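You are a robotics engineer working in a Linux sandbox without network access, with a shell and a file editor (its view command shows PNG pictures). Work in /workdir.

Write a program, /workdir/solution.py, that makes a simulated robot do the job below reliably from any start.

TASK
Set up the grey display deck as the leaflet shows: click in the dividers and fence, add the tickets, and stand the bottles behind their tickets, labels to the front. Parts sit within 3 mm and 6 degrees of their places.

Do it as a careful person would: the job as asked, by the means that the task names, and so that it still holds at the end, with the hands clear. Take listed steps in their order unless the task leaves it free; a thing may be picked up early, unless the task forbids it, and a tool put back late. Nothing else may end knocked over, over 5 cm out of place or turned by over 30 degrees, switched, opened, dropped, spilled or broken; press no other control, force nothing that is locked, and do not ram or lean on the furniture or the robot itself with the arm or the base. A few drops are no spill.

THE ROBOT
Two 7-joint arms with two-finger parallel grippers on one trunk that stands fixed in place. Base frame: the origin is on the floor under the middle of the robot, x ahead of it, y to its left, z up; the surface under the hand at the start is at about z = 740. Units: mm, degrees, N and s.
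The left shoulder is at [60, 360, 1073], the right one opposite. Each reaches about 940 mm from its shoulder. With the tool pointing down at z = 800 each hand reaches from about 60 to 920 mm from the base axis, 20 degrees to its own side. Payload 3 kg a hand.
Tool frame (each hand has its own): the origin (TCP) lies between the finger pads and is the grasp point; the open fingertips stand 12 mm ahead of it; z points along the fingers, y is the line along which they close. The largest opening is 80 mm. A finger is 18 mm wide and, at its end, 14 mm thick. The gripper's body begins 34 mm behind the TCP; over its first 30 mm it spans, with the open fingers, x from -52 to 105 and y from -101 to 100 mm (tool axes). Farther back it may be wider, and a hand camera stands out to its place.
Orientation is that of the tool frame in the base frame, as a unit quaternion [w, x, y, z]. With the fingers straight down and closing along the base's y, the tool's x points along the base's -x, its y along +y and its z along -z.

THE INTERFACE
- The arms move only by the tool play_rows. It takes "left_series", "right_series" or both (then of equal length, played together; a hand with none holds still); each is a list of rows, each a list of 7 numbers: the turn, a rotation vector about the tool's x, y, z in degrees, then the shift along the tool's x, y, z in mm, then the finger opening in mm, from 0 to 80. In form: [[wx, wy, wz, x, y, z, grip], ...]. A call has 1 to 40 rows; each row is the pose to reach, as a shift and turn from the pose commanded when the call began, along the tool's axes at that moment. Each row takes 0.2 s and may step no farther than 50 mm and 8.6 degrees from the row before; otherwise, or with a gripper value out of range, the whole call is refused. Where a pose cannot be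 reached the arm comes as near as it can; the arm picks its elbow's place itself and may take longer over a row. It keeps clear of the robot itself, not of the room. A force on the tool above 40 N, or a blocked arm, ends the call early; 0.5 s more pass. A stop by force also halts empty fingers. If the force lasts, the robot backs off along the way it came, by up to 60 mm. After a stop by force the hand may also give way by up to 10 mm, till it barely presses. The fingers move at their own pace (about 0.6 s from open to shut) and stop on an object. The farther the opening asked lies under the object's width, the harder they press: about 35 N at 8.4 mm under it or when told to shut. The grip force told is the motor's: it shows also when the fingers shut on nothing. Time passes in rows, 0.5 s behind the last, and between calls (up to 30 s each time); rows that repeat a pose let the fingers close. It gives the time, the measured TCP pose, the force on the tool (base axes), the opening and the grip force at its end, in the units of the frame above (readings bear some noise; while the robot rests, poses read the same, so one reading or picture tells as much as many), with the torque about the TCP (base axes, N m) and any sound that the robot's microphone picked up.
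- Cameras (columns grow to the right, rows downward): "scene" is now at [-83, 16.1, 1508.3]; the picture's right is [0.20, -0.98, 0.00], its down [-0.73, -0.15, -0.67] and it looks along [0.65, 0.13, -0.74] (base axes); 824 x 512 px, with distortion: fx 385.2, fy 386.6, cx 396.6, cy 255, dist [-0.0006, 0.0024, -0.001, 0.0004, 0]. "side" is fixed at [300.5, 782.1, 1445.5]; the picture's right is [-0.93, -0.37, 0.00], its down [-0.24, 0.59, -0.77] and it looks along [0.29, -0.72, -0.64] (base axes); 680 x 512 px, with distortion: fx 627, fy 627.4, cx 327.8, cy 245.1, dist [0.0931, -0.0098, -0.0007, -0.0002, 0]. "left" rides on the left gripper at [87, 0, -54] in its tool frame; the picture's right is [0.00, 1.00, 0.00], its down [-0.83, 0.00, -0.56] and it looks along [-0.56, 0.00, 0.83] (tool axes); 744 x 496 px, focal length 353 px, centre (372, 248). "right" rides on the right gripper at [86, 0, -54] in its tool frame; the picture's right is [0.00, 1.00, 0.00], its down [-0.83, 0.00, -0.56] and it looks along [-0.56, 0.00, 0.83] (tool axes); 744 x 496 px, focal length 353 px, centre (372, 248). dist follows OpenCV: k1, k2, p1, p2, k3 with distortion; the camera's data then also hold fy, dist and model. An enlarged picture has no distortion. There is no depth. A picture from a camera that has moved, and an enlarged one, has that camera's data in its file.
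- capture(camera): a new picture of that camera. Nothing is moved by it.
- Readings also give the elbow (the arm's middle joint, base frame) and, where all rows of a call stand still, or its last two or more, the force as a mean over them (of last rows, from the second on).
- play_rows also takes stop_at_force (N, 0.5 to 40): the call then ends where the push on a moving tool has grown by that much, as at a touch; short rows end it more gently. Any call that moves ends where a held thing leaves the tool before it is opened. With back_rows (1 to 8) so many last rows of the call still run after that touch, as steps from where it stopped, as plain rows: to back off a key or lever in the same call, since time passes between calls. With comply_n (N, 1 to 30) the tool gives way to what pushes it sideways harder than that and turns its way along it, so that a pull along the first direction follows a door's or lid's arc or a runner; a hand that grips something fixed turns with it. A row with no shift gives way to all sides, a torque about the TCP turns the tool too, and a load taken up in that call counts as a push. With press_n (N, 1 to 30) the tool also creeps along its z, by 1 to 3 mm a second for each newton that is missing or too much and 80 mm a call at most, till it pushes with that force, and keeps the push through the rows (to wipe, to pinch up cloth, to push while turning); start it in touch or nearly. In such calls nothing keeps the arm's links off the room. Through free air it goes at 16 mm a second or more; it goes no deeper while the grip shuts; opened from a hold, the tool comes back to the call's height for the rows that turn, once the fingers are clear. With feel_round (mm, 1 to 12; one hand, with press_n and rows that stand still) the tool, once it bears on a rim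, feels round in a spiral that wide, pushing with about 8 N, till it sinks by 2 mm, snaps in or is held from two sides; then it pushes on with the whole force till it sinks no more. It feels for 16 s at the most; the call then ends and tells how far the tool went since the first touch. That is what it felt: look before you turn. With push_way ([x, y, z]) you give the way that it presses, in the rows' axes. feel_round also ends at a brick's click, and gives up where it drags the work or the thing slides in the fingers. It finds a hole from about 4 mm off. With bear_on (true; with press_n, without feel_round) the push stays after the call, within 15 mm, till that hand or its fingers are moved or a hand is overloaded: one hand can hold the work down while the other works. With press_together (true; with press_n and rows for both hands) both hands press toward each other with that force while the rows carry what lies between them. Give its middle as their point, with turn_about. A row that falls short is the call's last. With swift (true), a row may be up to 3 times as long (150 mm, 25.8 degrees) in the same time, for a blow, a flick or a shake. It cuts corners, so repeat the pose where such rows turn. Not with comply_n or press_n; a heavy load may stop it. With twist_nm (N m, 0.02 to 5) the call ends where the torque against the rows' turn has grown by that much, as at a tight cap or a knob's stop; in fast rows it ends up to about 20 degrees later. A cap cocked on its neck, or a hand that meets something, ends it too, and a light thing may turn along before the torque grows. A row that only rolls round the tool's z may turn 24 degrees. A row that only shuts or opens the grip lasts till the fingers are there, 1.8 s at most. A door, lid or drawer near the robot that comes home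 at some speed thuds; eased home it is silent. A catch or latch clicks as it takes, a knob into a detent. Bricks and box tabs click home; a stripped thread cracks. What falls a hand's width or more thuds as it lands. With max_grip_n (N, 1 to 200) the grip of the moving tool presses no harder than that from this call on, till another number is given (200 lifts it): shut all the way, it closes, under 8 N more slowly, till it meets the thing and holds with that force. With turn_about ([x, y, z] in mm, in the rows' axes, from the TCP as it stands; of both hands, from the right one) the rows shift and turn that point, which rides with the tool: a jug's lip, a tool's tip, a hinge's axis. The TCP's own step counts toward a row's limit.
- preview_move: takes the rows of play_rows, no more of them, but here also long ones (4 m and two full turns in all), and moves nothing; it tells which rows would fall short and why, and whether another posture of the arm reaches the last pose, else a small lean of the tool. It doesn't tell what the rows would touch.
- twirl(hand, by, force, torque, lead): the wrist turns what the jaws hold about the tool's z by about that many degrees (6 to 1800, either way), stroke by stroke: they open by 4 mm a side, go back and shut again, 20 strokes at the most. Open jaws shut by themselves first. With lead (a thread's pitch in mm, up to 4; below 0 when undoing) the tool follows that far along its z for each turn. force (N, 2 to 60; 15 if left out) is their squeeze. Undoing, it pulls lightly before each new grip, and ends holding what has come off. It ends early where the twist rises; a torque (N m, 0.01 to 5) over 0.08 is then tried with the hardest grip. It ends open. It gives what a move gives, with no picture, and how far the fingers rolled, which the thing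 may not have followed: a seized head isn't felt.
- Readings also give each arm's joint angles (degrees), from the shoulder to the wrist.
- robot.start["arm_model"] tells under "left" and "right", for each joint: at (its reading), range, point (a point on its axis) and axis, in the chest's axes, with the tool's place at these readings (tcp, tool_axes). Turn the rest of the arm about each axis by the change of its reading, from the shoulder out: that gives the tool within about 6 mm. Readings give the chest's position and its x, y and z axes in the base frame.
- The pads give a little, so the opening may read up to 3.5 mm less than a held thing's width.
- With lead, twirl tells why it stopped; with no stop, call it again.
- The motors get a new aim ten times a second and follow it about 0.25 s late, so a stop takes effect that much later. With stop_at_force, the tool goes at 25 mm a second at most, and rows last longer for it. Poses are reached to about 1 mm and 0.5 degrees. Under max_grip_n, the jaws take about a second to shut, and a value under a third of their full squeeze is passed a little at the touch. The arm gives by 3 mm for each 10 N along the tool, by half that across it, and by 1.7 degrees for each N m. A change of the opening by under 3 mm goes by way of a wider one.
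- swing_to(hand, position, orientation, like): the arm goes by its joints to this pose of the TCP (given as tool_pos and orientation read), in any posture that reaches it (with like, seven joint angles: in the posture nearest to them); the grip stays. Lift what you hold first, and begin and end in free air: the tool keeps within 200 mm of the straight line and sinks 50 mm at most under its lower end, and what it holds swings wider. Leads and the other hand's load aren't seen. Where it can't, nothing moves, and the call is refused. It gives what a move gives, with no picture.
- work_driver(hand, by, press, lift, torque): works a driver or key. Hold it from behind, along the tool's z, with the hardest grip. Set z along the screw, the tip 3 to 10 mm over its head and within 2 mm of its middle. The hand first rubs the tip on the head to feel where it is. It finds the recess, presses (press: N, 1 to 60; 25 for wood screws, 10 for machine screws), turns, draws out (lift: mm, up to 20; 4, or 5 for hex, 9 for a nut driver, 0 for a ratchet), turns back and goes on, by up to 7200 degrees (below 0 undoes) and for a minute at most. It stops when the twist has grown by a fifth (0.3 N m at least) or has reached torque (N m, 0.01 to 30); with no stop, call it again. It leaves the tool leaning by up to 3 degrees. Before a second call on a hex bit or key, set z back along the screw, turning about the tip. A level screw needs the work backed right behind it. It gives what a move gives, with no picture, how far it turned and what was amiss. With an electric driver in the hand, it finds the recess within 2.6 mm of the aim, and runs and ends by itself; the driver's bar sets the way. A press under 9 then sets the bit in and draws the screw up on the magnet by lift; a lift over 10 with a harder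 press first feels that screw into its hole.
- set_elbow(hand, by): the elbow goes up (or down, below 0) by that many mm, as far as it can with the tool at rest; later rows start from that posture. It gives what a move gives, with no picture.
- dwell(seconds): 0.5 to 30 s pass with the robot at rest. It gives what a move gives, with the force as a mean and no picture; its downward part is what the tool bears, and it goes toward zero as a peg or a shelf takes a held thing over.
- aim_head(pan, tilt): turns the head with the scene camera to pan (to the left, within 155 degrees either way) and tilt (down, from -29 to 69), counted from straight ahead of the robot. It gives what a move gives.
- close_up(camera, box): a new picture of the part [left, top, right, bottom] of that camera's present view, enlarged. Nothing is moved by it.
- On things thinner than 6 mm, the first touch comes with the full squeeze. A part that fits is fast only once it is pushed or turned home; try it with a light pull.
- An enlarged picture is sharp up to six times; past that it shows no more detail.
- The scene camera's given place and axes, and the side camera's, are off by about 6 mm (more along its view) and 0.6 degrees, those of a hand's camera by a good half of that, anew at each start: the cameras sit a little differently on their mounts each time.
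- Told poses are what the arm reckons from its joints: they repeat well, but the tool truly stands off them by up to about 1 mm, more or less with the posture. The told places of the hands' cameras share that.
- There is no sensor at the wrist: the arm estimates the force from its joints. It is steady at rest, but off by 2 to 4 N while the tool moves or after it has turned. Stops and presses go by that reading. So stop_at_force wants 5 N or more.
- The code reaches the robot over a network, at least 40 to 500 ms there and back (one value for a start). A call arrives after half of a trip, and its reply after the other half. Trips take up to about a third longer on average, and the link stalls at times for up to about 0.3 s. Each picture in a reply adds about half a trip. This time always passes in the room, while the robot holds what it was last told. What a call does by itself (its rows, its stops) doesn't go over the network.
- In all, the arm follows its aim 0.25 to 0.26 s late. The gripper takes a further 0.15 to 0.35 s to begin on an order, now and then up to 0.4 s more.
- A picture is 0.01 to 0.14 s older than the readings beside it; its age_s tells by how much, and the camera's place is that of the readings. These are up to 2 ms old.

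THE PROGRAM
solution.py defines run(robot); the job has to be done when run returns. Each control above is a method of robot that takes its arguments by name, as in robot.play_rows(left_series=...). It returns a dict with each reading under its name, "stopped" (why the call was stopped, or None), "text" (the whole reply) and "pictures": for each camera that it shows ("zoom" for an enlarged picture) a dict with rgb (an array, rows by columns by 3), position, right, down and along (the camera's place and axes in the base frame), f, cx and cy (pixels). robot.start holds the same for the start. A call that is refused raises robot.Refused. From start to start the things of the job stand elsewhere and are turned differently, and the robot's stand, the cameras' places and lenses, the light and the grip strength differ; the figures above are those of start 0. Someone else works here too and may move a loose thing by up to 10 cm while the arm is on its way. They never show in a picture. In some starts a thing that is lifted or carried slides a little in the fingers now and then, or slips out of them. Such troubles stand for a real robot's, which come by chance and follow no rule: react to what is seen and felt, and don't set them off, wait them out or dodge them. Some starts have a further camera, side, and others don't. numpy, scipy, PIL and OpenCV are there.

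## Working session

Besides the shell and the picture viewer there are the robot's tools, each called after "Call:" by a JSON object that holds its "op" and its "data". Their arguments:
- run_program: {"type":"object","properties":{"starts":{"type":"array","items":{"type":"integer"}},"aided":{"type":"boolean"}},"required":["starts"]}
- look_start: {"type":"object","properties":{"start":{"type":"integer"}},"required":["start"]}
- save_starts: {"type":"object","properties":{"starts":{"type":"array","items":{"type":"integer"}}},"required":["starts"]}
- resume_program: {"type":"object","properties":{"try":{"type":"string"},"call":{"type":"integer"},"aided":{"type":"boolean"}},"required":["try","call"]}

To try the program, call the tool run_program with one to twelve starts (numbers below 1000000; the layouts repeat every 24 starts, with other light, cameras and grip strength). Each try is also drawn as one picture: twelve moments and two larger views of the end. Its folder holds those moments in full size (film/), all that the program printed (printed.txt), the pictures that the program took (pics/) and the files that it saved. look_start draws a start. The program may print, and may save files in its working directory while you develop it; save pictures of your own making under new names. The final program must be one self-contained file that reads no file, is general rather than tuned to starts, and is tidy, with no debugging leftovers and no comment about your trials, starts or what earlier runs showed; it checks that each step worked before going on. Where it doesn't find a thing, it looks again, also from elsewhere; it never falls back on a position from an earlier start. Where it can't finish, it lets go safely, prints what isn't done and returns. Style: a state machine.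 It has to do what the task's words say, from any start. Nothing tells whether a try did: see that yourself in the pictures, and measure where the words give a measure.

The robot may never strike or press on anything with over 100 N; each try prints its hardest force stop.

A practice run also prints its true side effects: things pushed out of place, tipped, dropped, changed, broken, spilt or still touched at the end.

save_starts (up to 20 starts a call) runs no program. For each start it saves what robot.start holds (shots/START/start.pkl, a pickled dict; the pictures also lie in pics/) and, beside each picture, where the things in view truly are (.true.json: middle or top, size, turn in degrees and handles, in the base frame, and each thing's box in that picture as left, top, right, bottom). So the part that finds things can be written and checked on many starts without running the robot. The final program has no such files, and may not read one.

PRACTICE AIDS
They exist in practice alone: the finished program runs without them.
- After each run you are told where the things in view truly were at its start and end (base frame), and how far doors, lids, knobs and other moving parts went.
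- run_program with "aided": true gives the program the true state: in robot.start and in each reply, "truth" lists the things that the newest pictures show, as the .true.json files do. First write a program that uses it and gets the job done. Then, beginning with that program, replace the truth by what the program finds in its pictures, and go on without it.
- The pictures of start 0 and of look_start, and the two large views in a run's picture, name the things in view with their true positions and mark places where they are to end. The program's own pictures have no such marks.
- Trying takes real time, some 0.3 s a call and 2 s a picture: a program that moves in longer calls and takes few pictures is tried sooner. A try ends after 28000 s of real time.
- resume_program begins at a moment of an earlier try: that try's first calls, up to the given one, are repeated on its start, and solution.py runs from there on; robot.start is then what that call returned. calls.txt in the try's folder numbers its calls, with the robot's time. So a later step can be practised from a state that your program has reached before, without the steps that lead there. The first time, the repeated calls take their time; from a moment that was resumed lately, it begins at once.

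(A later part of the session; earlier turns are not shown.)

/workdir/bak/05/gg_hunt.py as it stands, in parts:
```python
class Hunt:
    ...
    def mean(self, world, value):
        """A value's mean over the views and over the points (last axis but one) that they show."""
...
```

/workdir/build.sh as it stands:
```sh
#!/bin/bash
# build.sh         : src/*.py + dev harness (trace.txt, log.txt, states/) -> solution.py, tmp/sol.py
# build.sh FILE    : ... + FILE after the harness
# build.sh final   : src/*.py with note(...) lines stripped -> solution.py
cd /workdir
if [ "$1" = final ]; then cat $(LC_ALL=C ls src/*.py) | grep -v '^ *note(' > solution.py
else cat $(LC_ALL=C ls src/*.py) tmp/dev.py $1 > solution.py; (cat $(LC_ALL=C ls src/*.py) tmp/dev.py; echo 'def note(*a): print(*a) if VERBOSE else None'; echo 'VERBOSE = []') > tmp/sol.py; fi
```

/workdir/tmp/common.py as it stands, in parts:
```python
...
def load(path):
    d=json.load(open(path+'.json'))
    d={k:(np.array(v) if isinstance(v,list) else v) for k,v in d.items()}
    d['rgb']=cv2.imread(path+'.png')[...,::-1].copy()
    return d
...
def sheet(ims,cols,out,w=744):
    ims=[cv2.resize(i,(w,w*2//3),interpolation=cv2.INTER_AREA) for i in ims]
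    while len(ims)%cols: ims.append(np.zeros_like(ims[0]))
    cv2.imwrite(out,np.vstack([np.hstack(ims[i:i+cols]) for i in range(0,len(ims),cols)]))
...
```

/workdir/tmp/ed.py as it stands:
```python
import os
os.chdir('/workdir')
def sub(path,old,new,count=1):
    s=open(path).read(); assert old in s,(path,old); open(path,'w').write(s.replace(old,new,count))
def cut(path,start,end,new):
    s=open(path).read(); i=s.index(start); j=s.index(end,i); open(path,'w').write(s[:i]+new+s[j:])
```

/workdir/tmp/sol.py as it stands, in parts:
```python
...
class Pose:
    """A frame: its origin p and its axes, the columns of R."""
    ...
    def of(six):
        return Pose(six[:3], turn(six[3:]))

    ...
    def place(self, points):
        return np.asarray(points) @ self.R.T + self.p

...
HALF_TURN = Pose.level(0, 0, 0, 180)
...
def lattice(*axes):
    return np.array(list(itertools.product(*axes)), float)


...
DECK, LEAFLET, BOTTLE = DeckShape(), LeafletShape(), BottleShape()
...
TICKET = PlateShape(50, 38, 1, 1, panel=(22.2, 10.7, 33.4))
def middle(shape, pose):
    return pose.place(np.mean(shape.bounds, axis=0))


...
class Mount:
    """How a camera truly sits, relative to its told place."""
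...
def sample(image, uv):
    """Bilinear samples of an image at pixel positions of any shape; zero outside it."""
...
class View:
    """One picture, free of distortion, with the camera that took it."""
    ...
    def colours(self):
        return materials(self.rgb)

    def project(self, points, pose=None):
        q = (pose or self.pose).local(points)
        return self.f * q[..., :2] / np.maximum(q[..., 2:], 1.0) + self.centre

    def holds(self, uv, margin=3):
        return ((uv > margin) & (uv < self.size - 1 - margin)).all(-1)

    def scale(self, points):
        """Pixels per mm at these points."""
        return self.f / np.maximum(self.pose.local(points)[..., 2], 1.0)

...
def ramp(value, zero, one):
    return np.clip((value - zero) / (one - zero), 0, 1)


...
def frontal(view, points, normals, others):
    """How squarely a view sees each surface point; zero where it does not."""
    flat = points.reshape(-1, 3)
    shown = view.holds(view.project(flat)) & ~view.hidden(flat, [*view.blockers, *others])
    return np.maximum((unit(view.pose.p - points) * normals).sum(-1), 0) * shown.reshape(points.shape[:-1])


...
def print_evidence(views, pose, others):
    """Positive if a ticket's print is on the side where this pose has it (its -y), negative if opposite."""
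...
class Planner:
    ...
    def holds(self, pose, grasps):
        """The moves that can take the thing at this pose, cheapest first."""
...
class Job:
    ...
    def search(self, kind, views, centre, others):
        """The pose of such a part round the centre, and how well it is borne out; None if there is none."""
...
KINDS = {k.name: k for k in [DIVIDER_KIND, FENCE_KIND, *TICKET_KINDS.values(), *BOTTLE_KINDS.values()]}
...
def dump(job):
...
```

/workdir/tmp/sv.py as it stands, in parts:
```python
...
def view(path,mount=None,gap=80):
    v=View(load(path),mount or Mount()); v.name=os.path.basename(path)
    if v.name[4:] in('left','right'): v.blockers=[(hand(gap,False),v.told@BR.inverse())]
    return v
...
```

```bash
cd /workdir && tmp/lg 029_start130 195 300 200 | head -70
```

```text
195 366s  sight 0.68 [ 0.5  0.1  0.5  0.   0.  -0.2] 
197 370s  gap 3.7 [ 0.3 -0.5  0.6]
201 376s   fits 0.79[-0.2  0.1 -0. ] 0.80[-0.2  0.3 -0.4] 0.82[ 0.2  0.4 -1.8]
201 376s   kept 0.82 [ 0.2  0.   0.4  0.4 -1.8  0. ] 
207 383s   fits 0.75[-0.5  0.6  0. ] 0.81[-0.5  0.6 -0. ] 0.79[-0.9  0.4  0.7]
207 383s   kept 0.81 [-0.5 -0.   0.6 -0.2 -0.  -0.3] 
210 387s   aim [-0.1  0.7 11.4  0.1 -0.2 -0.1]
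211 389s   lowered False 1.7 [-1.4  0.6  5.5] False
212 391s   pressed 0.8 [-5.9 -1.3 21.8] False
216 400s   pushed -1.0 [-2.4 -0.7 15.2] False
220 404s   fits 0.67[-0.5  0.   0.1] 0.65[-0.5  0.   0.2] 0.66[-0.4  0.1  0.1]
220 404s   inspect 0.67 [ -0.5  -0.4   0.    0.1   0.6 180. ] 0.9 
220 404s inspect_plate: the rose ticket does not sit right 
230 426s   hunt rose ticket 0.28 0.77 [ 651.4 -120.6  768.7] 
230 426s   fits 0.67[ 0.1  0.2 -0.1] 0.66[ 0.1  0.2 -0.3] 0.65[ 0.3  2.3 -0.5]
230 426s   fits 0.58[ 0.3 -0.2  0. ] 0.58[ 0.3 -0.3  0.2] 0.57[ 0.5  1.2 -1.7]
230 426s   fits 0.70[0.6 0.1 0.1] 0.69[0.6 0.  0.2] 0.60[ 0.7 -1.4 -0.8]
230 426s   fits 0.70[ 0.4 -0.8 -0. ] 0.71[ 0.4 -0.8 -0.1] 0.73[ 0.6 -0.8 -0.5]
230 426s == the rose ticket right cost 5.8 grasp [ 0.  0. 35.] 4.0 skew 0.0 tilt 10 to [ 651.2 -120.5  750. ] -90 
232 444s  sight 0.92 [-0.3  0.9  0.   0.   0.   0.9] 
234 446s  sight 0.90 [-0.2  0.1  0.1 -0.  -0.  -0.2] 
236 450s  gap 3.4 [ 0.5  0.2 -0.1]
240 458s   fits 0.73[-0.4 -0.3  0. ] 0.71[-0.5 -0.4  0.1] 0.69[-0.6 -0.3  0.5]
240 458s   kept 0.73 [-0.4 -0.3 -0.3  0.3  0.  -0. ] 
246 466s   fits 0.83[ 0.1  1.2 -0. ] 0.84[ 0.2  1.5 -0.3] 0.85[ 0.4  1.5 -2.1]
246 466s   kept 0.84 [ 0.2  0.2  1.5 -0.5 -0.3 -0.1] 
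249 470s   aim [ 0.3 -0.2 10.  -0.1 -0.2 -0.3]
250 472s   lowered False 0.9 [0.3 0.7 1.2] False
251 474s   pressed 0.7 [-5.3 -1.7 21.6] False
255 482s   pushed -0.6 [-3.  -3.1 16.6] False
260 487s   fits 0.81[-0.3  0.2  0.1] 0.81[-0.3  0.2  0.1] 0.82[-0.2  0.2 -0.2]
260 487s   inspect 0.82 [-0.2 -0.2  0.2 -0.1 -0.2 -0.2] 1.3 
260 487s == the back whitener bottle right cost 4.1 grasp [ 2.6 -1.3 68.6] 48.14318181818182 skew 0.0 tilt 12 to [ 498.1 -164.5  740. ] 0 
263 500s  sight 0.86 [ 1.4 -2.1  1.  -1.3 -0.7 -0. ] 
265 502s  sight 0.81 [ 0.4 -0.2  0.2  0.   0.   0. ] 
267 506s  gap 45.6 [-0.6 -0.8 -0.5]
273 520s   set True -0.1 [0.2 0.  0.1]
275 523s == the back whitener bottle right cost 1.5 grasp [  0.   0. 137.] 27.4 skew 0.0 tilt 0 to [780.1 -50.  758. ] 180 
279 531s  sight 0.62 [-1.3  0.2  0.2  0.   0.  -3. ] 
281 533s  sight 0.75 [0.3 0.2 0.4 0.  0.  3. ] 
283 537s  gap 26.9 [-0.3 -0.2 -0.1]
287 546s   fits 0.78[ 0.2  0.8 -0. ] 0.79[0.1 0.7 0. ]
287 546s   kept 0.79 [ 0.1 -0.7  0.7 -0.3  0.  -0. ] 
287 546s   label -1.2531068614642504
292 550s   fits 0.68[0.  0.2 0.1] 0.64[-0.2 -0.9 -0.3]
292 550s   kept 0.68 [ 0.  -0.2  0.2 -0.1  0.1  0. ] 
292 550s   label 0.0
295 554s   aim [-0.2  0.5  3.6  0.2  0.2  0.1]
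296 556s   set False 1.2 [-0.3  1.   3.7]
```

```bash
cd /workdir && cat src/h_facing.py; ls runs/029_start130/cases | head -30; cat tmp/dev.py | head -90
```

```text
# ----------------------------------------------------------------------------
# Which way a part faces
# ----------------------------------------------------------------------------

def frontal(view, points, normals, others):
    """How squarely a view sees each surface point; zero where it does not."""
    flat = points.reshape(-1, 3)
    shown = view.holds(view.project(flat)) & ~view.hidden(flat, [*view.blockers, *others])
    return np.maximum((unit(view.pose.p - points) * normals).sum(-1), 0) * shown.reshape(points.shape[:-1])


def around(pose, angles, heights):
    """Points on a bottle's side, a row for each height, and their normals."""
    a = np.radians(angles)
    normals = np.column_stack([np.cos(a), np.sin(a), 0 * a])
    return pose.place(BOTTLE.RADIUS * normals + np.multiply.outer(heights, Z)[:, None]), normals @ pose.R.T


def label_roughly(views, pose, others):
    """The turn about a bottle's axis to the middle of its label, from where label and bare side show."""
    angles, evidence = np.arange(-180, 180, 4.0), 0
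    points, normals = around(pose, angles, np.array([11, 16, 86, 90, 28, 36, 44, 52, 62, 72.0]))
    for view in views:
        tones = sample(view.tone, view.project(points))
        contrast = np.linalg.norm(np.median(tones[4:], 0)[None] - tones[:4], axis=2).min(0)
        weight = ramp(frontal(view, points[2:], normals, others).min(0), 0.25, 0.5)
        evidence = evidence + weight * (2 * ramp(contrast, 0.15, 0.4) - 1)
    offsets = np.abs(wrap(angles[:, None] - angles))
    return angles[(np.tanh((BOTTLE.LABEL_SPAN / 2 - offsets) / 25) @ np.tanh(evidence)).argmax()]


def label_exactly(views, pose, others):
    """The same turn from the round mark in the middle of the label, or None if no view shows that."""
    pixel = np.radians(BOTTLE.RADIUS)
    x, z = np.meshgrid(np.arange(-29, 30) * pixel, np.arange(-22, 23) * pixel)
    mark = (np.hypot(x, z) < 8.8) & ~((z > -5.2) & (np.abs(x) < 0.42 * (5.8 - z)))
    mark = cv2.GaussianBlur(mark.astype(np.float32), (0, 0), 1.5)
    angles = np.arange(-209, 210.0)
    points, normals = around(pose, angles, BOTTLE.MARK_HEIGHT + np.arange(-30, 31) * pixel)
    sightings = []
    for view in views:
        strip = sample(view.tone, view.project(points)).mean(2)
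        square = frontal(view, points[30], normals, others)
        weight = np.minimum(square[8:-50], square[50:-8]) * square[29:-29]
        fit = np.abs(cv2.matchTemplate(strip, mark, cv2.TM_CCOEFF_NORMED)).max(0) * (weight > 0.04)
        i = fit.argmax()
        if fit[i] > 0.62:
            sightings.append((weight[i] * min(view.scale(points[30, i + 29]), 3) * fit[i] ** 4, angles[i + 29]))
    if not sightings:
        return None
    weights, found = np.array(sightings).T
    offsets = wrap(found - found[weights.argmax()])
    return found[weights.argmax()] + np.average(offsets, weights=weights * (np.abs(offsets) < 12))


def print_evidence(views, pose, others):
    """Positive if a ticket's print is on the side where this pose has it (its -y), negative if opposite."""
    evidence = 0.0
    for view, side in itertools.product(views, (-1, 1)):
        points = pose.place(lattice(np.arange(-16, 17, 1.5), [2 * side], np.arange(15, 32, 1.5)))
        square = frontal(view, points, side * pose.R[:, 1], others).min()
        tones = sample(view.tone, view.project(points))
        pattern = np.linalg.norm(tones - tones.mean(0), axis=1).mean()
        evidence -= side * ramp(square * view.scale(pose.p), 0.25, 0.8) * (2 * ramp(pattern, 0.07, 0.17) - 1)
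    return evidence


def corner_evidence(views, pose, others):
    """Positive if a divider's big round corner is at the end where this pose has it, negative if opposite."""
    evidence = 0.0
    for view, (sign, turned) in itertools.product(views, ((1, pose), (-1, pose @ HALF_TURN))):
        points, normals = view.outline(DIVIDER, turned, others)
        corner = (np.abs(points[:, 0]) > 50) & (points[:, 2] > 48)
        square = abs(unit(view.pose.p - pose.p) @ pose.R[:, 1])
        if corner.sum() > 3:
            score = view.edge_score(turned.place(points[corner]), normals[corner], 0.8).mean()
            evidence += sign * 5 * score * ramp(square * view.scale(pose.p), 0.2, 0.8)
    return evidence


def face(views, shape, pose, others):
    """The pose turned so that label, print or round corner is where the views show it, and how sure that is."""
    if shape is BOTTLE:
        exact = label_exactly(views, pose, others)
        angle = label_roughly(views, pose, others) if exact is None else exact
        return pose @ Pose(R=turn(Z * angle)), 0.5 if exact is None else 1.0
    evidence = {TICKET: print_evidence, DIVIDER: corner_evidence}.get(shape, lambda *_: 1.0)(views, pose, others)
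    return pose if evidence >= 0 else pose @ HALF_TURN, abs(evidence)


230.pkl
50.pkl
574.pkl
58.pkl


# ---- development harness (not part of the final program) ----
import os, pickle, time, traceback
KINDS = {k.name: k for k in [DIVIDER_KIND, FENCE_KIND, *TICKET_KINDS.values(), *BOTTLE_KINDS.values()]}


Pose.six = lambda self: np.r_[self.p, turn_vector(self.R)]
Step.failures = 0


class OutOfTime(Exception):
    pass


class Logged:
    def __init__(self, robot, count=0):
        self.began = time.time()
        self.robot, self.start, self.Refused, self.count = robot, robot.start, robot.Refused, count
        self.file, self.t, self.pics = open("trace.txt", "w"), robot.start["time_s"], 0
        self.truth, self.truths = [], {}
        self.cpu = time.process_time()

    def __getattr__(self, name):
        def call(**kw):
            cpu = time.process_time() - self.cpu
            if time.time() - self.began > 2100:
                raise OutOfTime()
            self.count += 1
            try:
                r = getattr(self.robot, name)(**kw)
            except self.Refused as e:
                self.file.write(f"{self.count} {name} REFUSED {e}\n")
                self.cpu = time.process_time()
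                raise
            side = "left" if "left_series" in kw else "right" if "right_series" in kw else kw.get("hand")
            self.t = r.get("time_s", self.t)
            if r.get("truth") and r.get("pictures"):
                self.truth = [t for t in getattr(self, "truth", []) if self.t - t["t"] < 1.5] + [dict(t, t=self.t) for t in r["truth"]]
                self.truths = getattr(self, "truths", {})
                self.truths[self.count] = r["truth"]
                pickle.dump(self.truths, open("truths.pkl", "wb"))
            line = f"{self.count} {self.t:.0f}s cpu{cpu:.1f} {name}"
            if side and f"{side}_tool_pos" in r:
                w, *xyz = r[f"{side}_orientation"]
                R = Rotation.from_quat([*xyz, w]).as_matrix()
                rows = kw.get(side + "_series", [])
                line += f" {side[0]} n{len(rows)} p{np.round(r[side + '_tool_pos'], 1)} z{np.round(R[:, 2] * 100).astype(int)} q{np.round(r[side + '_joint angles']).astype(int)} f{np.round(r[side + '_force']).astype(int)} gap {r[side + '_finger_gap']}"
                line += " " + " ".join(f"{k}={v}" for k, v in kw.items() if k in ("stop_at_force", "press_n", "feel_round"))
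                extra = [l for l in r["text"].split("\n") if not l.startswith(("left", "right", "time_s", "chest", "head pan", "stops so far")) and l.strip()]
                line += " | " + " ".join(extra)[:400]
            else:
                line += f" {kw.get('camera', '')}"
            self.file.write(line + "\n")
            self.file.flush()
            self.cpu = time.process_time()
            return r
        return call


def dump(job):
    w = job.world
    things = w.loose + w.placed
    state = dict(table=w.table, deck=w.deck.six(), leaflet=w.leaflet.six(), n_loose=len(w.loose),
                 things=[(t.kind.name, t.pose.p, t.pose.R, 1) for t in things], map=dict(w.map.__dict__),
                 mounts=[c.mount.error.six() for c in [job.head] + [a.camera for a in job.arms]],
                 head=(job.head.lens.told.p, job.head.lens.told.R),
                 opening=[a.opening for a in job.arms], missing=[k.name for k in job.missing],
                 lanes=[s.kind.name.split()[0] for s in job.steps[3:6]], step=job.steps.index(job.step) if job.step else None,
                 steps=[(s.done, s.failures, things.index(s.thing) if s.thing in things else None) for s in job.steps],
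                 readings={k: v for k, v in job.link.readings.items() if k != "pictures"})
    os.makedirs("states", exist_ok=True)
    pickle.dump(state, open(f"states/{job.link.robot.count}.pkl", "wb"))


def restore(job, state):
    w = job.world
    w.table, w.deck, w.leaflet = state["table"], Pose.of(state["deck"]), Pose.of(state["leaflet"])
    things = [Thing(KINDS[n], Pose(p, R)) for n, p, R, s in state["things"]]
    w.loose, w.placed = things[:state["n_loose"]], things[state["n_loose"]:]
    w.map = TableMap.__new__(TableMap)
    w.map.__dict__.update(state["map"])
    for c, e in zip([job.head] + [a.camera for a in job.arms], state["mounts"]):
        c.mount.error = Pose.of(e)
    for a, o in zip(job.arms, state["opening"]):
        a.opening = o
    job.missing = [KINDS[n] for n in state["missing"]]
    job.steps = leaflet_steps(state["lanes"])
    for s, (done, failures, i) in zip(job.steps, state["steps"]):
        s.done, s.failures, s.thing = done, failures, None if i is None else things[i]
```

```bash
cd /workdir && tmp/lg 029_start130 176 196 200; grep "guess rose" runs/029_start130/log.txt; sed -n 296,385p src/j_job.py
```

```text
178 335s   fits 0.73[-0.   0.3  0.1] 0.79[-0.   0.3  0.1] 0.78[-0.1  0.2  0.4]
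178 335s   kept 0.79 [-0.  -0.1  0.3  0.1  0.1 -0.3] 
181 340s   aim [ 0.5 -0.3 10.4 -0.1 -0.1 -0.1]
182 341s   lowered False 0.3 [0.3 0.2 0.9] False
183 344s   pressed -0.4 [-8.7 -4.3 21.8] False
187 352s   pushed -0.6 [-2.2 -2.9 14.8] False
191 356s   fits 0.80[-0.5 -0.5  0. ] 0.79[-0.6 -0.6  0.1] 0.78[-0.5 -0.6 -0.1]
191 356s   inspect 0.80 [-0.5 -0.2 -0.5 -1.1  0.  -0. ] 1.3 
191 356s == the rose ticket right cost 1.7 grasp [ 0.  0. 30.] 4.0 skew 0.0 tilt 0 to [ 651.2 -120.5  750. ] -90 
193 364s  sight 0.74 [-1.2 -0.2  0.1  0.   0.   0.3] 
195 366s  sight 0.68 [ 0.5  0.1  0.5  0.   0.  -0.2] 
42 89s   guess rose bottle 0.99 0.62 [902. 261. 763.]
42 89s   guess rose ticket 0.56 0.69 [554.   2. 759.]
42 89s   guess rose bottle 0.44 0.64 [807. 151. 811.]
                  if world.astray(thing) or thing is self.hemmed_in]
        choices, self.hemmed_in = strays or self.choices(due), None
        step, thing = choices[self.troubles % len(choices)]
        chosen = (self.best_move([choice for choice in choices if choice[0] is self.step], due, strays)
                  or self.best_move([choice for choice in choices if choice[0] is not self.step], due, strays)
                  or self.best_move(choices, due, strays, dragging=True)
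                  or self.make_room(step, thing, strays))
        if not chosen:
            self.last_seen = middle(thing.shape, thing.pose)
            self.lose(thing)
            world.failed_grasps.clear()
            raise Trouble(f"there is no way to take the {thing.kind.name}")
        self.move, step = chosen
        self.moves += 1
        if step in due:
            self.step, step.thing = step, self.move.thing
        note("==", step.title if step else "ROOM " + self.move.thing.kind.name, DESCRIBE(self.move))
        return self.approach

    def sight(self, arm, thing, span, earlier=()):
        """Bring a loose thing's pose up to date from where the hand is."""
        views, others = [arm.look(), *earlier], self.world.bodies(without=thing)
        pose, _ = settle(views, thing.shape, thing.pose, others, span)
        share = borne_out(views[:1], thing.shape, pose, others)
        note(" sight %.2f" % share, (thing.pose.inverse() @ pose).six(), TRUE(thing, pose))
        if share < (0.4 if thing.shape is BOTTLE else 0.45):
            raise Trouble(f"the {thing.kind.name} is not where it was")
        thing.pose = pose
        return views

    def approach(self):
        """Look at the part from over it, and bring the open fingers round it."""
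        arm, thing, grasp = self.use(self.move.arm), self.move.thing, self.move.grasp
        arm.opening = grasp.opening
        extent = np.ptp(thing.pose.place(thing.shape.skin)[:, :2], axis=0).max()
        entry = thing.pose @ grasp.entry
        overs = [entry @ Pose(-Z * (60 + extent / 3)), entry @ Pose(-Z * 60), entry.shifted(Z * 70)]
        arm.travel(arm.easiest([(9 * rank, over) for rank, over in enumerate(overs)], room=1) or overs[-1])
        views = self.sight(arm, thing, 10)
        arm.move(thing.pose @ grasp.entry @ Pose(-Z * (22 + grasp.width / 3)))
        self.sight(arm, thing, 3, views)
        entry = thing.pose @ grasp.entry
        if not grasp.by_touch:
            if arm.creep(entry, 9):
                raise Trouble(f"the fingers met something on their way round the {thing.kind.name}")
            return self.take
        touched = arm.creep(entry @ Pose(-Z * 8), 9) or arm.touch(18)
        deeper = entry.local(arm.pose.p)[2]
        note(" touched", touched, "%.1f" % deeper, arm.reading("force"))
        if not touched or grasp.width and deeper < -6:
            raise Trouble(f"the fingertips did not come to rest on the {thing.kind.name}")
        thing.pose = thing.pose.shifted(entry.R[:, 2] * deeper)
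        return self.take if grasp.width else self.drag

    def drag(self):
        arm, thing, target = self.move.arm, self.move.thing, self.move.target
        shift = (target.p - thing.pose.p) * (1, 1, 0)
        count = int(np.linalg.norm(shift) / 3) + 1
        rows = [Pose()] * 3 + [Pose(shift @ arm.pose.R * (i + 1) / count) for i in range(count)]
        arm.play(rows, press_n=max(8 + arm.idle_push, 4), stop_at_force=18)
        note(" dragged", shift, self.link.readings["stopped"], arm.reading("force"))
        arm.move(arm.pose.shifted(Z * 40), step_mm=20)
        self.remember_grasp()
        self.last_seen, self.move = middle(thing.shape, target), None
        self.lose(thing)
        return self.look_again

    def remember_grasp(self):
        """The same is not tried again while the part stays as it is."""
        thing, grasp = self.move.thing, self.move.grasp
        self.world.failed_grasps.append((middle(thing.shape, thing.pose), thing.pose @ grasp.pose, grasp.width))

    def close_on(self, move, pose):
        arm, thing, grasp = move.arm, move.thing, move.grasp
        arm.grip(0)
        note(" gap", arm.gap, (pose @ grasp.entry).local(arm.pose.p))
        if not -3 < arm.gap - grasp.width < 1.5 + abs(grasp.skew) / 3:
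            raise Trouble(f"the fingers did not close on the {thing.kind.name}")
        offset = (arm.pose.inverse() @ pose).p - grasp.entry.inverse().p
        arm.held, arm.hold = thing, grasp.pose.inverse().shifted(offset * (1, 0, 1))

    def take(self):
        arm = self.move.arm
        self.close_on(self.move, self.move.thing.pose)
        arm.check(arm.move(arm.pose.shifted(Z * 30), step_mm=20))
        self.check_hold()
        return self.carry

    def check_hold(self):
        arm = self.move.arm
```

```bash
cd /workdir/tmp && cat > t_face.py <<'E'
from common import *
from sol import *
import glob,pickle
run='/workdir/runs/029_start130'
st=pickle.load(open(sorted(glob.glob(run+'/states/*.pkl'),key=lambda s:int(s.split('/')[-1][:-4]))[0],'rb'))
things=[(n,Pose(p,R)) for n,p,R,_ in st['things']]
pose=[p for n,p in things if n=='rose ticket'][0]; print(pose.six())
ims=[]
for f in sorted(glob.glob(run+'/pics/0[0-4]*.png')):
    cam=f.split('_')[-1][:-4]
    if cam=='side' or '/000_' in f: continue
    v=View(load(f[:-4]),Mount(Pose.of(st['mounts'][{'left':1,'right':2}[cam]])) if cam in('left','right') else Mount(Pose.of(st['mounts'][0])))
    c=middle(TICKET,pose)
    if not v.holds(v.project(c[None]),20).all(): continue
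    out=[]
    for side in (-1,1):
        pts=pose.place(lattice(np.arange(-16,17,1.5),[2*side],np.arange(15,32,1.5)))
        sq=frontal(v,pts,side*pose.R[:,1],[]).min(); t=sample(v.tone,v.project(pts))
        if sq>0: out.append((side,round(float(sq*v.scale(pose.p)),2),round(float(np.linalg.norm(t-t.mean(0),axis=1).mean()),3)))
    print(f[-14:],out,'%.2f'%print_evidence([v],pose,[]))
    u,w=v.project(c).astype(int); r=int(45*v.scale(c))
    im=cv2.getRectSubPix(v.rgb[...,::-1].copy(),(3*r,2*r),(float(u),float(w))); im=cv2.resize(im,(300,200),interpolation=cv2.INTER_CUBIC); cv2.putText(im,f[-14:-4],(4,14),0,0.5,(0,255,0),1); ims.append(im)
sheet(ims,5,'o.png',300)
E
python3 t_face.py
```

```text
[554.42473559   1.62954863 740.41092727   0.           0.          19.11182403]
/004_scene.png [(1, 0.07, 0.163)] 0.00
s/005_zoom.png [(1, 0.24, 0.233)] 0.00
s/006_zoom.png [(1, 0.25, 0.243)] 0.00
s/012_left.png [(-1, 0.3, 0.139)] 0.03
s/017_left.png [(1, 0.07, 0.111)] 0.00
s/020_left.png [(-1, 0.2, 0.144)] 0.00
s/023_left.png [(1, 0.37, 0.222)] -0.22
/031_right.png [(1, 0.13, 0.194)] 0.00
/036_right.png [(-1, 0.41, 0.183)] 0.30
/039_right.png [(-1, 0.27, 0.204)] 0.04
/042_right.png [(-1, 0.49, 0.209)] 0.43
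```

View /workdir/tmp/o.png

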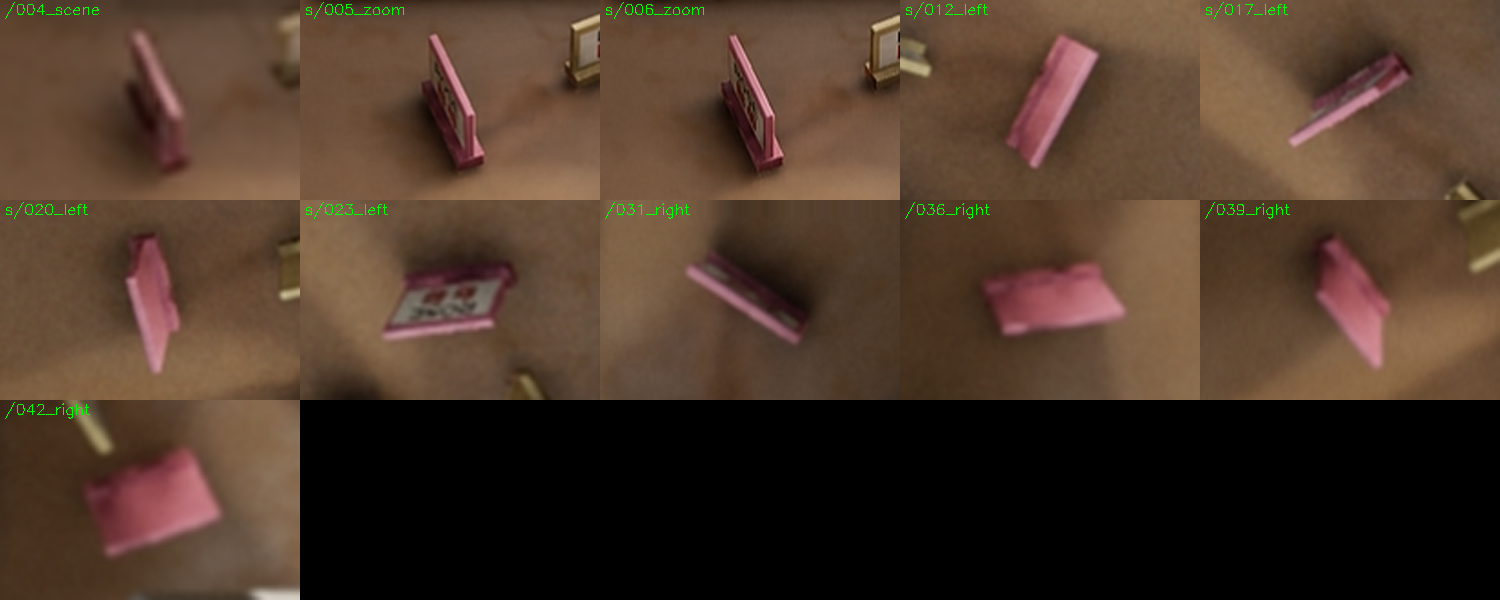

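```bash
cd /workdir/tmp && cat > t_face2.py <<'E'
from common import *
from sol import *
import glob,pickle,re
rows=[]; seen=set()
for run in sorted(glob.glob('/workdir/runs/0[12]*_start*'),reverse=True):
    n=int(re.search(r'(\d+)$',run).group(1))
    sts=sorted(glob.glob(run+'/states/*.pkl'),key=lambda s:int(s.split('/')[-1][:-4]))
    if n in seen or not sts or n==68 or int(sts[0].split('/')[-1][:-4])>70: continue
    st=pickle.load(open(sts[0],'rb')); last=int(sts[0].split('/')[-1][:-4])
    things=[(k,Pose(p,R)) for k,p,R,_ in st['things']]
    bodies=[(KINDS[k].shape,p) for k,p in things]+[(DECK,Pose.of(st['deck']))]
    seen.add(n)
    for f in sorted(glob.glob(run+'/pics/0[0-4]*.png')):
        cam=f.split('_')[-1][:-4]; num=int(f.split('/')[-1][:3])
        if cam in('side','scene') or num==0 or num>last+2: continue
        v=View(load(f[:-4]),Mount(Pose.of(st['mounts'][{'left':1,'right':2,'zoom':0}[cam]])))
        for k,pose in things:
            if 'ticket' not in k: continue
            others=[b for b in bodies if b[1] is not pose]
            if n==130 and k.startswith('rose'): pose=pose@HALF_TURN
            for side in (-1,1):
                g=lattice(np.arange(-16,17,1.5),[2*side],np.arange(15,32,1.5)); pts=pose.place(g)
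                sq=frontal(v,pts,side*pose.R[:,1],others).min()
                if sq*v.scale(pose.p)>0.2:
                    rows.append((n,k,cam,side,float(sq*v.scale(pose.p)),sample(v.tone,v.project(pts)),g,sample(v.colours[KINDS[k].paints[0][0]],v.project(pts))))
pickle.dump(rows,open('face_rows.pkl','wb')); print(len(rows),len(seen))
E
time python3 t_face2.py; grep -n "TICKET_KINDS =" -A4 ../src/*.py
```

```text
1029 50
../src/dd_world.py:29:TICKET_KINDS = {product: plate_kind(f"{product} ticket", TICKET, material) for product, material in
../src/dd_world.py-30-                (("pine", "khaki"), ("whitener", "green"), ("rose", "pink"))}
../src/dd_world.py-31-BOTTLE_KINDS = {"pine": bottle_kind("pine bottle", "brown", "cream", "white"),
../src/dd_world.py-32-                "whitener": bottle_kind("whitener bottle", "white", "green", "yellow"),
../src/dd_world.py-33-                "rose": bottle_kind("rose bottle", "red", "white", "black")}
real	1m27.248s
user	0m53.095s
sys	0m5.095s
```

```bash
cd /workdir/tmp && cat > t_face3.py <<'E'
import pickle,numpy as np
rows=pickle.load(open('face_rows.pkl','rb'))
def feats(t,g,own):
    old=np.linalg.norm(t-t.mean(0),axis=1).mean()
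    A=np.column_stack([np.ones(len(g)),g[:,0],g[:,2]]); r=t-A@np.linalg.lstsq(A,t,rcond=None)[0]
    plane=np.linalg.norm(r,axis=1).mean()
    c=r-r.mean(1,keepdims=True); chroma=np.linalg.norm(c,axis=1).mean()
    T=t.reshape(22,12,3); d=np.linalg.norm(T[2:]-T[:-2],axis=2).mean()
    d2=np.linalg.norm(T[4:]+T[:-4]-2*T[2:-2],axis=2).mean()
    return old,plane,chroma,d,d2,own.mean()
F=np.array([feats(*r[5:]) for r in rows]); side=np.array([r[3] for r in rows]); w=np.array([r[4] for r in rows]); kind=np.array([r[1] for r in rows]); n=np.array([r[0] for r in rows])
np.set_printoptions(precision=3,suppress=True,linewidth=170)
for k in sorted(set(kind)):
  for lo,hi in ((0.25,0.45),(0.45,9)):
    m=(kind==k)&(w>lo)&(w<=hi); print(k,lo,hi,(m&(side==-1)).sum(),(m&(side==1)).sum())
    for j,name in enumerate(('old','plane','chroma','dx','dxx','own')):
        print('   %-7s'%name,'print',np.percentile(F[m&(side==-1),j],(0,3,15,50,100)),'back',np.percentile(F[m&(side==1),j],(0,50,85,97,100)))
E
python3 t_face3.py
```

```text
pine ticket 0.25 0.45 22 108
   old     print [0.126 0.131 0.155 0.214 0.331] back [0.018 0.064 0.086 0.11  0.125]
   plane   print [0.121 0.123 0.144 0.2   0.316] back [0.008 0.02  0.025 0.033 0.047]
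   chroma  print [0.028 0.029 0.034 0.045 0.071] back [0.002 0.004 0.006 0.009 0.011]
   dx      print [0.109 0.123 0.145 0.194 0.303] back [0.008 0.02  0.027 0.038 0.043]
   dxx     print [0.102 0.122 0.179 0.229 0.424] back [0.01  0.025 0.04  0.048 0.064]
   own     print [0.    0.001 0.019 0.069 0.345] back [0.261 1.    1.    1.    1.   ]
pine ticket 0.45 9 88 67
   old     print [0.201 0.236 0.295 0.373 0.59 ] back [0.034 0.071 0.098 0.122 0.134]
   plane   print [0.186 0.218 0.277 0.354 0.562] back [0.01  0.02  0.028 0.034 0.035]
   chroma  print [0.041 0.054 0.066 0.083 0.132] back [0.002 0.004 0.007 0.008 0.011]
   dx      print [0.169 0.211 0.276 0.405 0.632] back [0.007 0.02  0.028 0.034 0.036]
   dxx     print [0.191 0.284 0.424 0.633 0.998] back [0.008 0.025 0.037 0.045 0.052]
   own     print [0.    0.    0.    0.024 0.255] back [0.134 1.    1.    1.    1.   ]
rose ticket 0.25 0.45 57 95
   old     print [0.114 0.126 0.172 0.202 0.326] back [0.022 0.064 0.091 0.124 0.207]
   plane   print [0.102 0.115 0.149 0.187 0.3  ] back [0.009 0.02  0.028 0.042 0.046]
   chroma  print [0.033 0.036 0.045 0.055 0.093] back [0.002 0.005 0.007 0.009 0.011]
   dx      print [0.115 0.128 0.162 0.205 0.333] back [0.008 0.022 0.029 0.043 0.08 ]
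   dxx     print [0.133 0.154 0.193 0.279 0.495] back [0.012 0.027 0.038 0.048 0.054]
   own     print [0.011 0.049 0.089 0.233 0.514] back [0.95 1.   1.   1.   1.  ]
rose ticket 0.45 9 75 86
   old     print [0.182 0.226 0.283 0.319 0.517] back [0.035 0.075 0.104 0.135 0.212]
   plane   print [0.159 0.208 0.259 0.297 0.49 ] back [0.01  0.022 0.03  0.044 0.062]
   chroma  print [0.055 0.064 0.076 0.087 0.143] back [0.002 0.005 0.008 0.01  0.02 ]
   dx      print [0.155 0.207 0.281 0.34  0.564] back [0.009 0.023 0.032 0.037 0.087]
   dxx     print [0.177 0.262 0.397 0.525 0.861] back [0.01  0.028 0.042 0.055 0.059]
   own     print [0.001 0.011 0.084 0.168 0.392] back [0.964 1.    1.    1.    1.   ]
whitener ticket 0.25 0.45 50 118
   old     print [0.089 0.107 0.17  0.205 0.304] back [0.04  0.072 0.092 0.119 0.337]
   plane   print [0.082 0.089 0.141 0.178 0.276] back [0.015 0.027 0.039 0.071 0.167]
   chroma  print [0.023 0.03  0.035 0.046 0.079] back [0.004 0.01  0.016 0.022 0.039]
   dx      print [0.089 0.103 0.137 0.192 0.323] back [0.015 0.03  0.043 0.062 0.121]
   dxx     print [0.106 0.147 0.178 0.308 0.538] back [0.019 0.041 0.067 0.088 0.097]
   own     print [0.    0.    0.    0.001 0.061] back [1. 1. 1. 1. 1.]
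whitener ticket 0.45 9 73 56
   old     print [0.102 0.203 0.268 0.329 0.503] back [0.05  0.08  0.101 0.158 0.348]
   plane   print [0.088 0.178 0.244 0.308 0.473] back [0.009 0.024 0.033 0.04  0.174]
   chroma  print [0.035 0.045 0.058 0.073 0.131] back [0.004 0.008 0.013 0.017 0.034]
   dx      print [0.103 0.175 0.247 0.313 0.478] back [0.009 0.024 0.036 0.049 0.12 ]
   dxx     print [0.157 0.277 0.399 0.509 0.813] back [0.013 0.036 0.055 0.076 0.083]
   own     print [0.    0.    0.    0.    0.012] back [1. 1. 1. 1. 1.]
```

```bash
cd /workdir/tmp && python3 - <<'E'
from ed import *
cut('src/h_facing.py','        points = pose.place(lattice(np.arange(-16, 17','    return evidence\n','''        points = pose.place(lattice(np.linspace(-16, 16, 12), [2 * side], np.arange(15, 32, 1.5)))
        square = frontal(view, points, side * pose.R[:, 1], others).min()
        tones = sample(view.tone, view.project(points)).reshape(12, -1, 3)
        pattern = np.linalg.norm(np.diff(tones, 2, axis=0), axis=2).mean()     # blind to mere shading
        evidence -= side * ramp(square * view.scale(pose.p), 0.2, 0.7) * (2 * ramp(pattern, 0.06, 0.16) - 1)
''')
E
cd .. && ./build.sh && cd tmp && python3 t_face.py | tail -9; grep -h "inspect " ../runs/02[3-9]_*/log.txt | awk '{print $NF}' | grep -v "]" | sort -n | uniq -c | head -30; cat ../src/i_plan.py | head -150
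```

```text
s/006_zoom.png [(1, 0.25, 0.243)] -0.09
s/012_left.png [(-1, 0.3, 0.139)] -0.19
s/017_left.png [(1, 0.07, 0.111)] 0.00
s/020_left.png [(-1, 0.2, 0.144)] 0.00
s/023_left.png [(1, 0.37, 0.222)] -0.34
/031_right.png [(1, 0.13, 0.194)] 0.00
/036_right.png [(-1, 0.41, 0.183)] -0.43
/039_right.png [(-1, 0.27, 0.204)] -0.15
/042_right.png [(-1, 0.49, 0.209)] -0.58
      1 0.7
      5 0.9
     27 1.0
     10 1.1
     15 1.2
     57 1.3
      8 1.4
      1 1.5
      3 1.6
      2 1.7
      4 1.8
      3 1.9
      1 2.3
      1 2.6
      1 2.8
# ----------------------------------------------------------------------------
# Choosing hand, grasp and way
# ----------------------------------------------------------------------------

@dataclass(eq=False)
class Grasp:
    pose: Pose       # of the tool in the part's frame, once the pads have squared the part
    width: float     # of the part between the pads
    slack: float     # the fingers come and go this much wider
    cost: float
    onward: bool     # it can take a standing part into the deck, or stand a lying one up
    skew: float = 0.0        # the hand comes turned by this much about a plate's length
    by_touch: bool = False   # a fingertip has to rest on the part first

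    @cached_property
    def entry(self):
        """The tool's pose as the fingers begin to close."""
        tips = self.pose.place(Z * HandShape.TIP * self.by_touch)
        R = turn(X * self.skew) @ self.pose.R
        return Pose(tips - R[:, 2] * HandShape.TIP * self.by_touch, R)

    @property
    def opening(self):
        return self.width + self.slack


def spaced(shape, margin):
    """Places along a plate, from its middle to so near its ends."""
    end = shape.length / 2 - margin
    return [sign * x for x in [x for x in (0, 15, 30, 58) if x < end - 7] + [end] for sign in ((1, -1) if x else (1,))]


def face_grasps(shape):
    """A standing plate by its faces, at its top edge."""
    offsets = [x for x in spaced(shape, 0) if abs(x) < shape.length / 2 - 15]
    return [Grasp(pointing_down((x, 0, shape.height - depth), yaw, tilt), shape.THICKNESS, 14,
                  abs(x) / 20 + abs(tilt) / 12 + (8 - depth) / 8, True)
            for x, depth, yaw, tilt in itertools.product(offsets, (8, 3), (0, 180), (0, 10, -10, 20, -20))]


def wide_face_grasps(shape, tilts, skews):
    """The same with room for error, for a plate that leans or that the other hand holds."""
    return [Grasp(pointing_down((x, 0, shape.height - depth), yaw, tilt), shape.THICKNESS, 16 + abs(skew) / 3,
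                  abs(x) / 40 + abs(tilt) / 20 + abs(skew) / 15 + (7 - depth) / 8, True, skew)
            for x, depth, yaw, tilt, skew in itertools.product(spaced(shape, 8), (7, 1), (0, 180), tilts, skews)]


def tight_grasps(shape):
    """For a standing plate with little room round it: narrow or slanting on its faces."""
    return [Grasp(pointing_down((x, 0, shape.height - depth), yaw, tilt), shape.THICKNESS, 5 + abs(skew) / 3,
                  2 + abs(x) / 40 + abs(tilt) / 20 + abs(skew) / 10 + (6 - depth) / 6, True, skew)
            for x, depth, yaw, tilt, skew in
            itertools.product(spaced(shape, 2), (6, -2), (0, 180), (0, 20, -20), (0, 15, -15))]


def odd_grasps(shape, pose):
    """A plate in any pose, from above: across its faces, its foot, its height or, if it is short, its ends."""
    up, top, grasps = pose.R[2], shape.height, []
    pinches = [(Y, width, (x, 0, z)) for x in spaced(shape, 4)
               for width, z in ((shape.THICKNESS, top - 2), (shape.FOOT_WIDTH, 2))]
    pinches += [(Z, top, (x, 0, top / 2)) for x in spaced(shape, 9 + shape.length / 9)]
    pinches += [(X, shape.length, (0, 0, z)) for z in (4, top / 2, top - 6) if shape.length < 60]
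    for (axis, width, place), end, tilt, (depth, slack) in itertools.product(
            pinches, (1, -1), (0, 18, -18, 36, -36), ((10, 12), (3, 12), (3, 6))):
        if abs(axis @ up) < 0.72:
            ahead = turn(axis * tilt) @ unit(axis * (axis @ up) - up)
            axes = np.column_stack([end * np.cross(axis, ahead), end * axis, ahead])
            tool = Pose(place - ahead * (HandShape.TIP - depth), axes)
            if hand(width + 1).distance(tool.local(shape.skin)).min() > 0:
                cost = 1 + abs(place[0]) / 60 + abs(tilt) / 25 + 3 / depth + 8 / slack
                grasps.append(Grasp(tool, width, slack, cost, ahead[2] < -0.8))
    return grasps


def ridge_grasps(shape, pose):
    """A lying plate by the ridge that its foot makes."""
    side, grasps = np.sign(pose.R[2, 1]), []
    for x, end, skew, slack in itertools.product(spaced(shape, 4), (1, -1), (0, 4, 8), (12, 6, 2)):
        place = (x, side * (shape.THICKNESS / 2 + HandShape.TIP), shape.FOOT_HEIGHT / 2)
        axes = np.column_stack([end * X, side * end * Z, -side * Y])
        grasps.append(Grasp(Pose(place, axes), shape.FOOT_HEIGHT, slack, abs(x) / 80 + abs(skew - 4) / 16 + 6 / slack,
                            False, -side * skew, True))
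    return grasps


def cap_grasps():
    """From above; for the deck, the camera must be on the label's side."""
    return [Grasp(pointing_down((0, 0, 137), 180 + yaw, tilt), 2 * BOTTLE.CAP_RADIUS, 14,
                  min(abs(yaw), 60) / 30 + abs(tilt) / 10, abs(yaw) <= 40 and tilt >= 0)
            for yaw in range(-180, 180, 20) for tilt in (0, 8, 16, 24, -12, -24)]


def side_grasps(pose, places=((68, 10, 0),), pitches=(5, 12, 20)):
    """Across a lying bottle, at places (height, slack, cost); to stand it up, the camera must be on the cap's side."""
    up, rolls, grasps = heading(pose.R[2]), (0, 8, -8, 15, -15, 22, -22), []
    for (height, slack, cost), roll, pitch, end in itertools.product(places, rolls, pitches, (1, -1)):
        out = turn(Z * (up + roll)) @ turn(-Y * pitch)
        tool = Pose(Z * height + (3 + abs(roll) / 5) * out[:, 0], out @ np.column_stack([end * Z, end * Y, -X]))
        cost += abs(roll) / 8 + abs(pitch - 13) / 20
        stands_it_up = end > 0 and pitch > 0 and 50 < height < 90
        grasps.append(Grasp(tool, 2 * float(BOTTLE.radius(height)), slack, cost, stands_it_up))
    return grasps


def odd_bottle_grasps(pose):
    """A fallen bottle wherever there is room: round its body or its cap, with more or less slack."""
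    places = [(height, slack, abs(height - 65) / 25 + 10 / slack)
              for height in (15, 40, 65, 85, 135) for slack in (10, 4)]
    lean = pose.lean
    return side_grasps(pose, places, [pitch for pitch in range(-40, 91, 15) if abs(90 - lean - pitch) < 36])


def standing_grasps(shape):
    return cap_grasps() if shape is BOTTLE else face_grasps(shape)


def lying_grasps(shape, pose):
    return side_grasps(pose) if shape is BOTTLE else ridge_grasps(shape, pose)


def lying(shape, up):
    """The way for a shape to lie on a level so that this direction in it points most nearly up."""
    if shape is BOTTLE:
        return shape.rests[1] @ Pose(R=turn(-Z * heading(up)))
    return shape.rests[1 if up[1] > 0 else 2]


def hands_apart(first, second):
    """How far two hands stay from each other in these grasps of one part."""
    between_tools = first.pose.inverse() @ second.pose
    return hand(first.opening).distance(between_tools.place(hand(second.opening).skin)).min()


@dataclass(eq=False)
class Move:
    """One hand takes a thing and brings it to the target, where it sets it down or the relay's hand takes over."""
    cost: float
    thing: Thing
    arm: Arm
    grasp: Grasp
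    target: Pose = None
    relay: "Move" = None
    nudges: int = 0
    failures: int = 0


def cheapest(moves):
    return min((move for move in moves if move), key=lambda move: move.cost, default=None)
```

```bash
cd /workdir && cp src/*.py bak/09/ && ./build.sh final && python3 -m py_compile solution.py && grep -n "note\|TRUE\|DESCRIBE\|traceback\|six()\|open(" solution.py; wc -l solution.py; awk 'length>120' solution.py | wc -l; head -40 solution.py
```

```text
2596 solution.py
0
"""Sets up the display deck: dividers, fence, tickets, then the back and the front row of bottles.

The parts are found, and measured to a millimetre, by fitting their shapes to edges in the pictures.
A planner picks hand and grasp, and sets a part down on the way where one grasp cannot do it all.
The states of the job (class Job, at the end):

    find_deck -> survey -> read_leaflet -> choose
    choose -> approach -> take -> carry
    carry, to the table   -> (hand_over ->) set_down -> release -> choose
    carry, a plate home   -> (show ->) hover -> align -> insert -> release -> (push_home ->) inspect_plate
    carry, a bottle home  -> hover -> align -> set_down -> release -> inspect_bottle (-> nudge -> set_down)
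    inspect_plate, inspect_bottle -> tick_off -> choose
    choose, with all done -> (review ->) finish -> report
    any trouble -> recover -> carry, put_aside or look_again -> choose; too many -> give_up -> report
"""
import itertools
from dataclasses import dataclass, field, replace
from functools import cache, cached_property

import cv2
import numpy as np
from scipy.spatial import cKDTree
from scipy.spatial.transform import Rotation

# ----------------------------------------------------------------------------
# Geometry (mm and degrees throughout)
# ----------------------------------------------------------------------------

X, Y, Z = np.eye(3)


def turn(vector):
    """Rotation matrix of a rotation vector in degrees."""
    return cv2.Rodrigues(np.radians(np.asarray(vector, float)))[0]


def turn_vector(matrix):
    return Rotation.from_matrix(matrix).as_rotvec(degrees=True)
```

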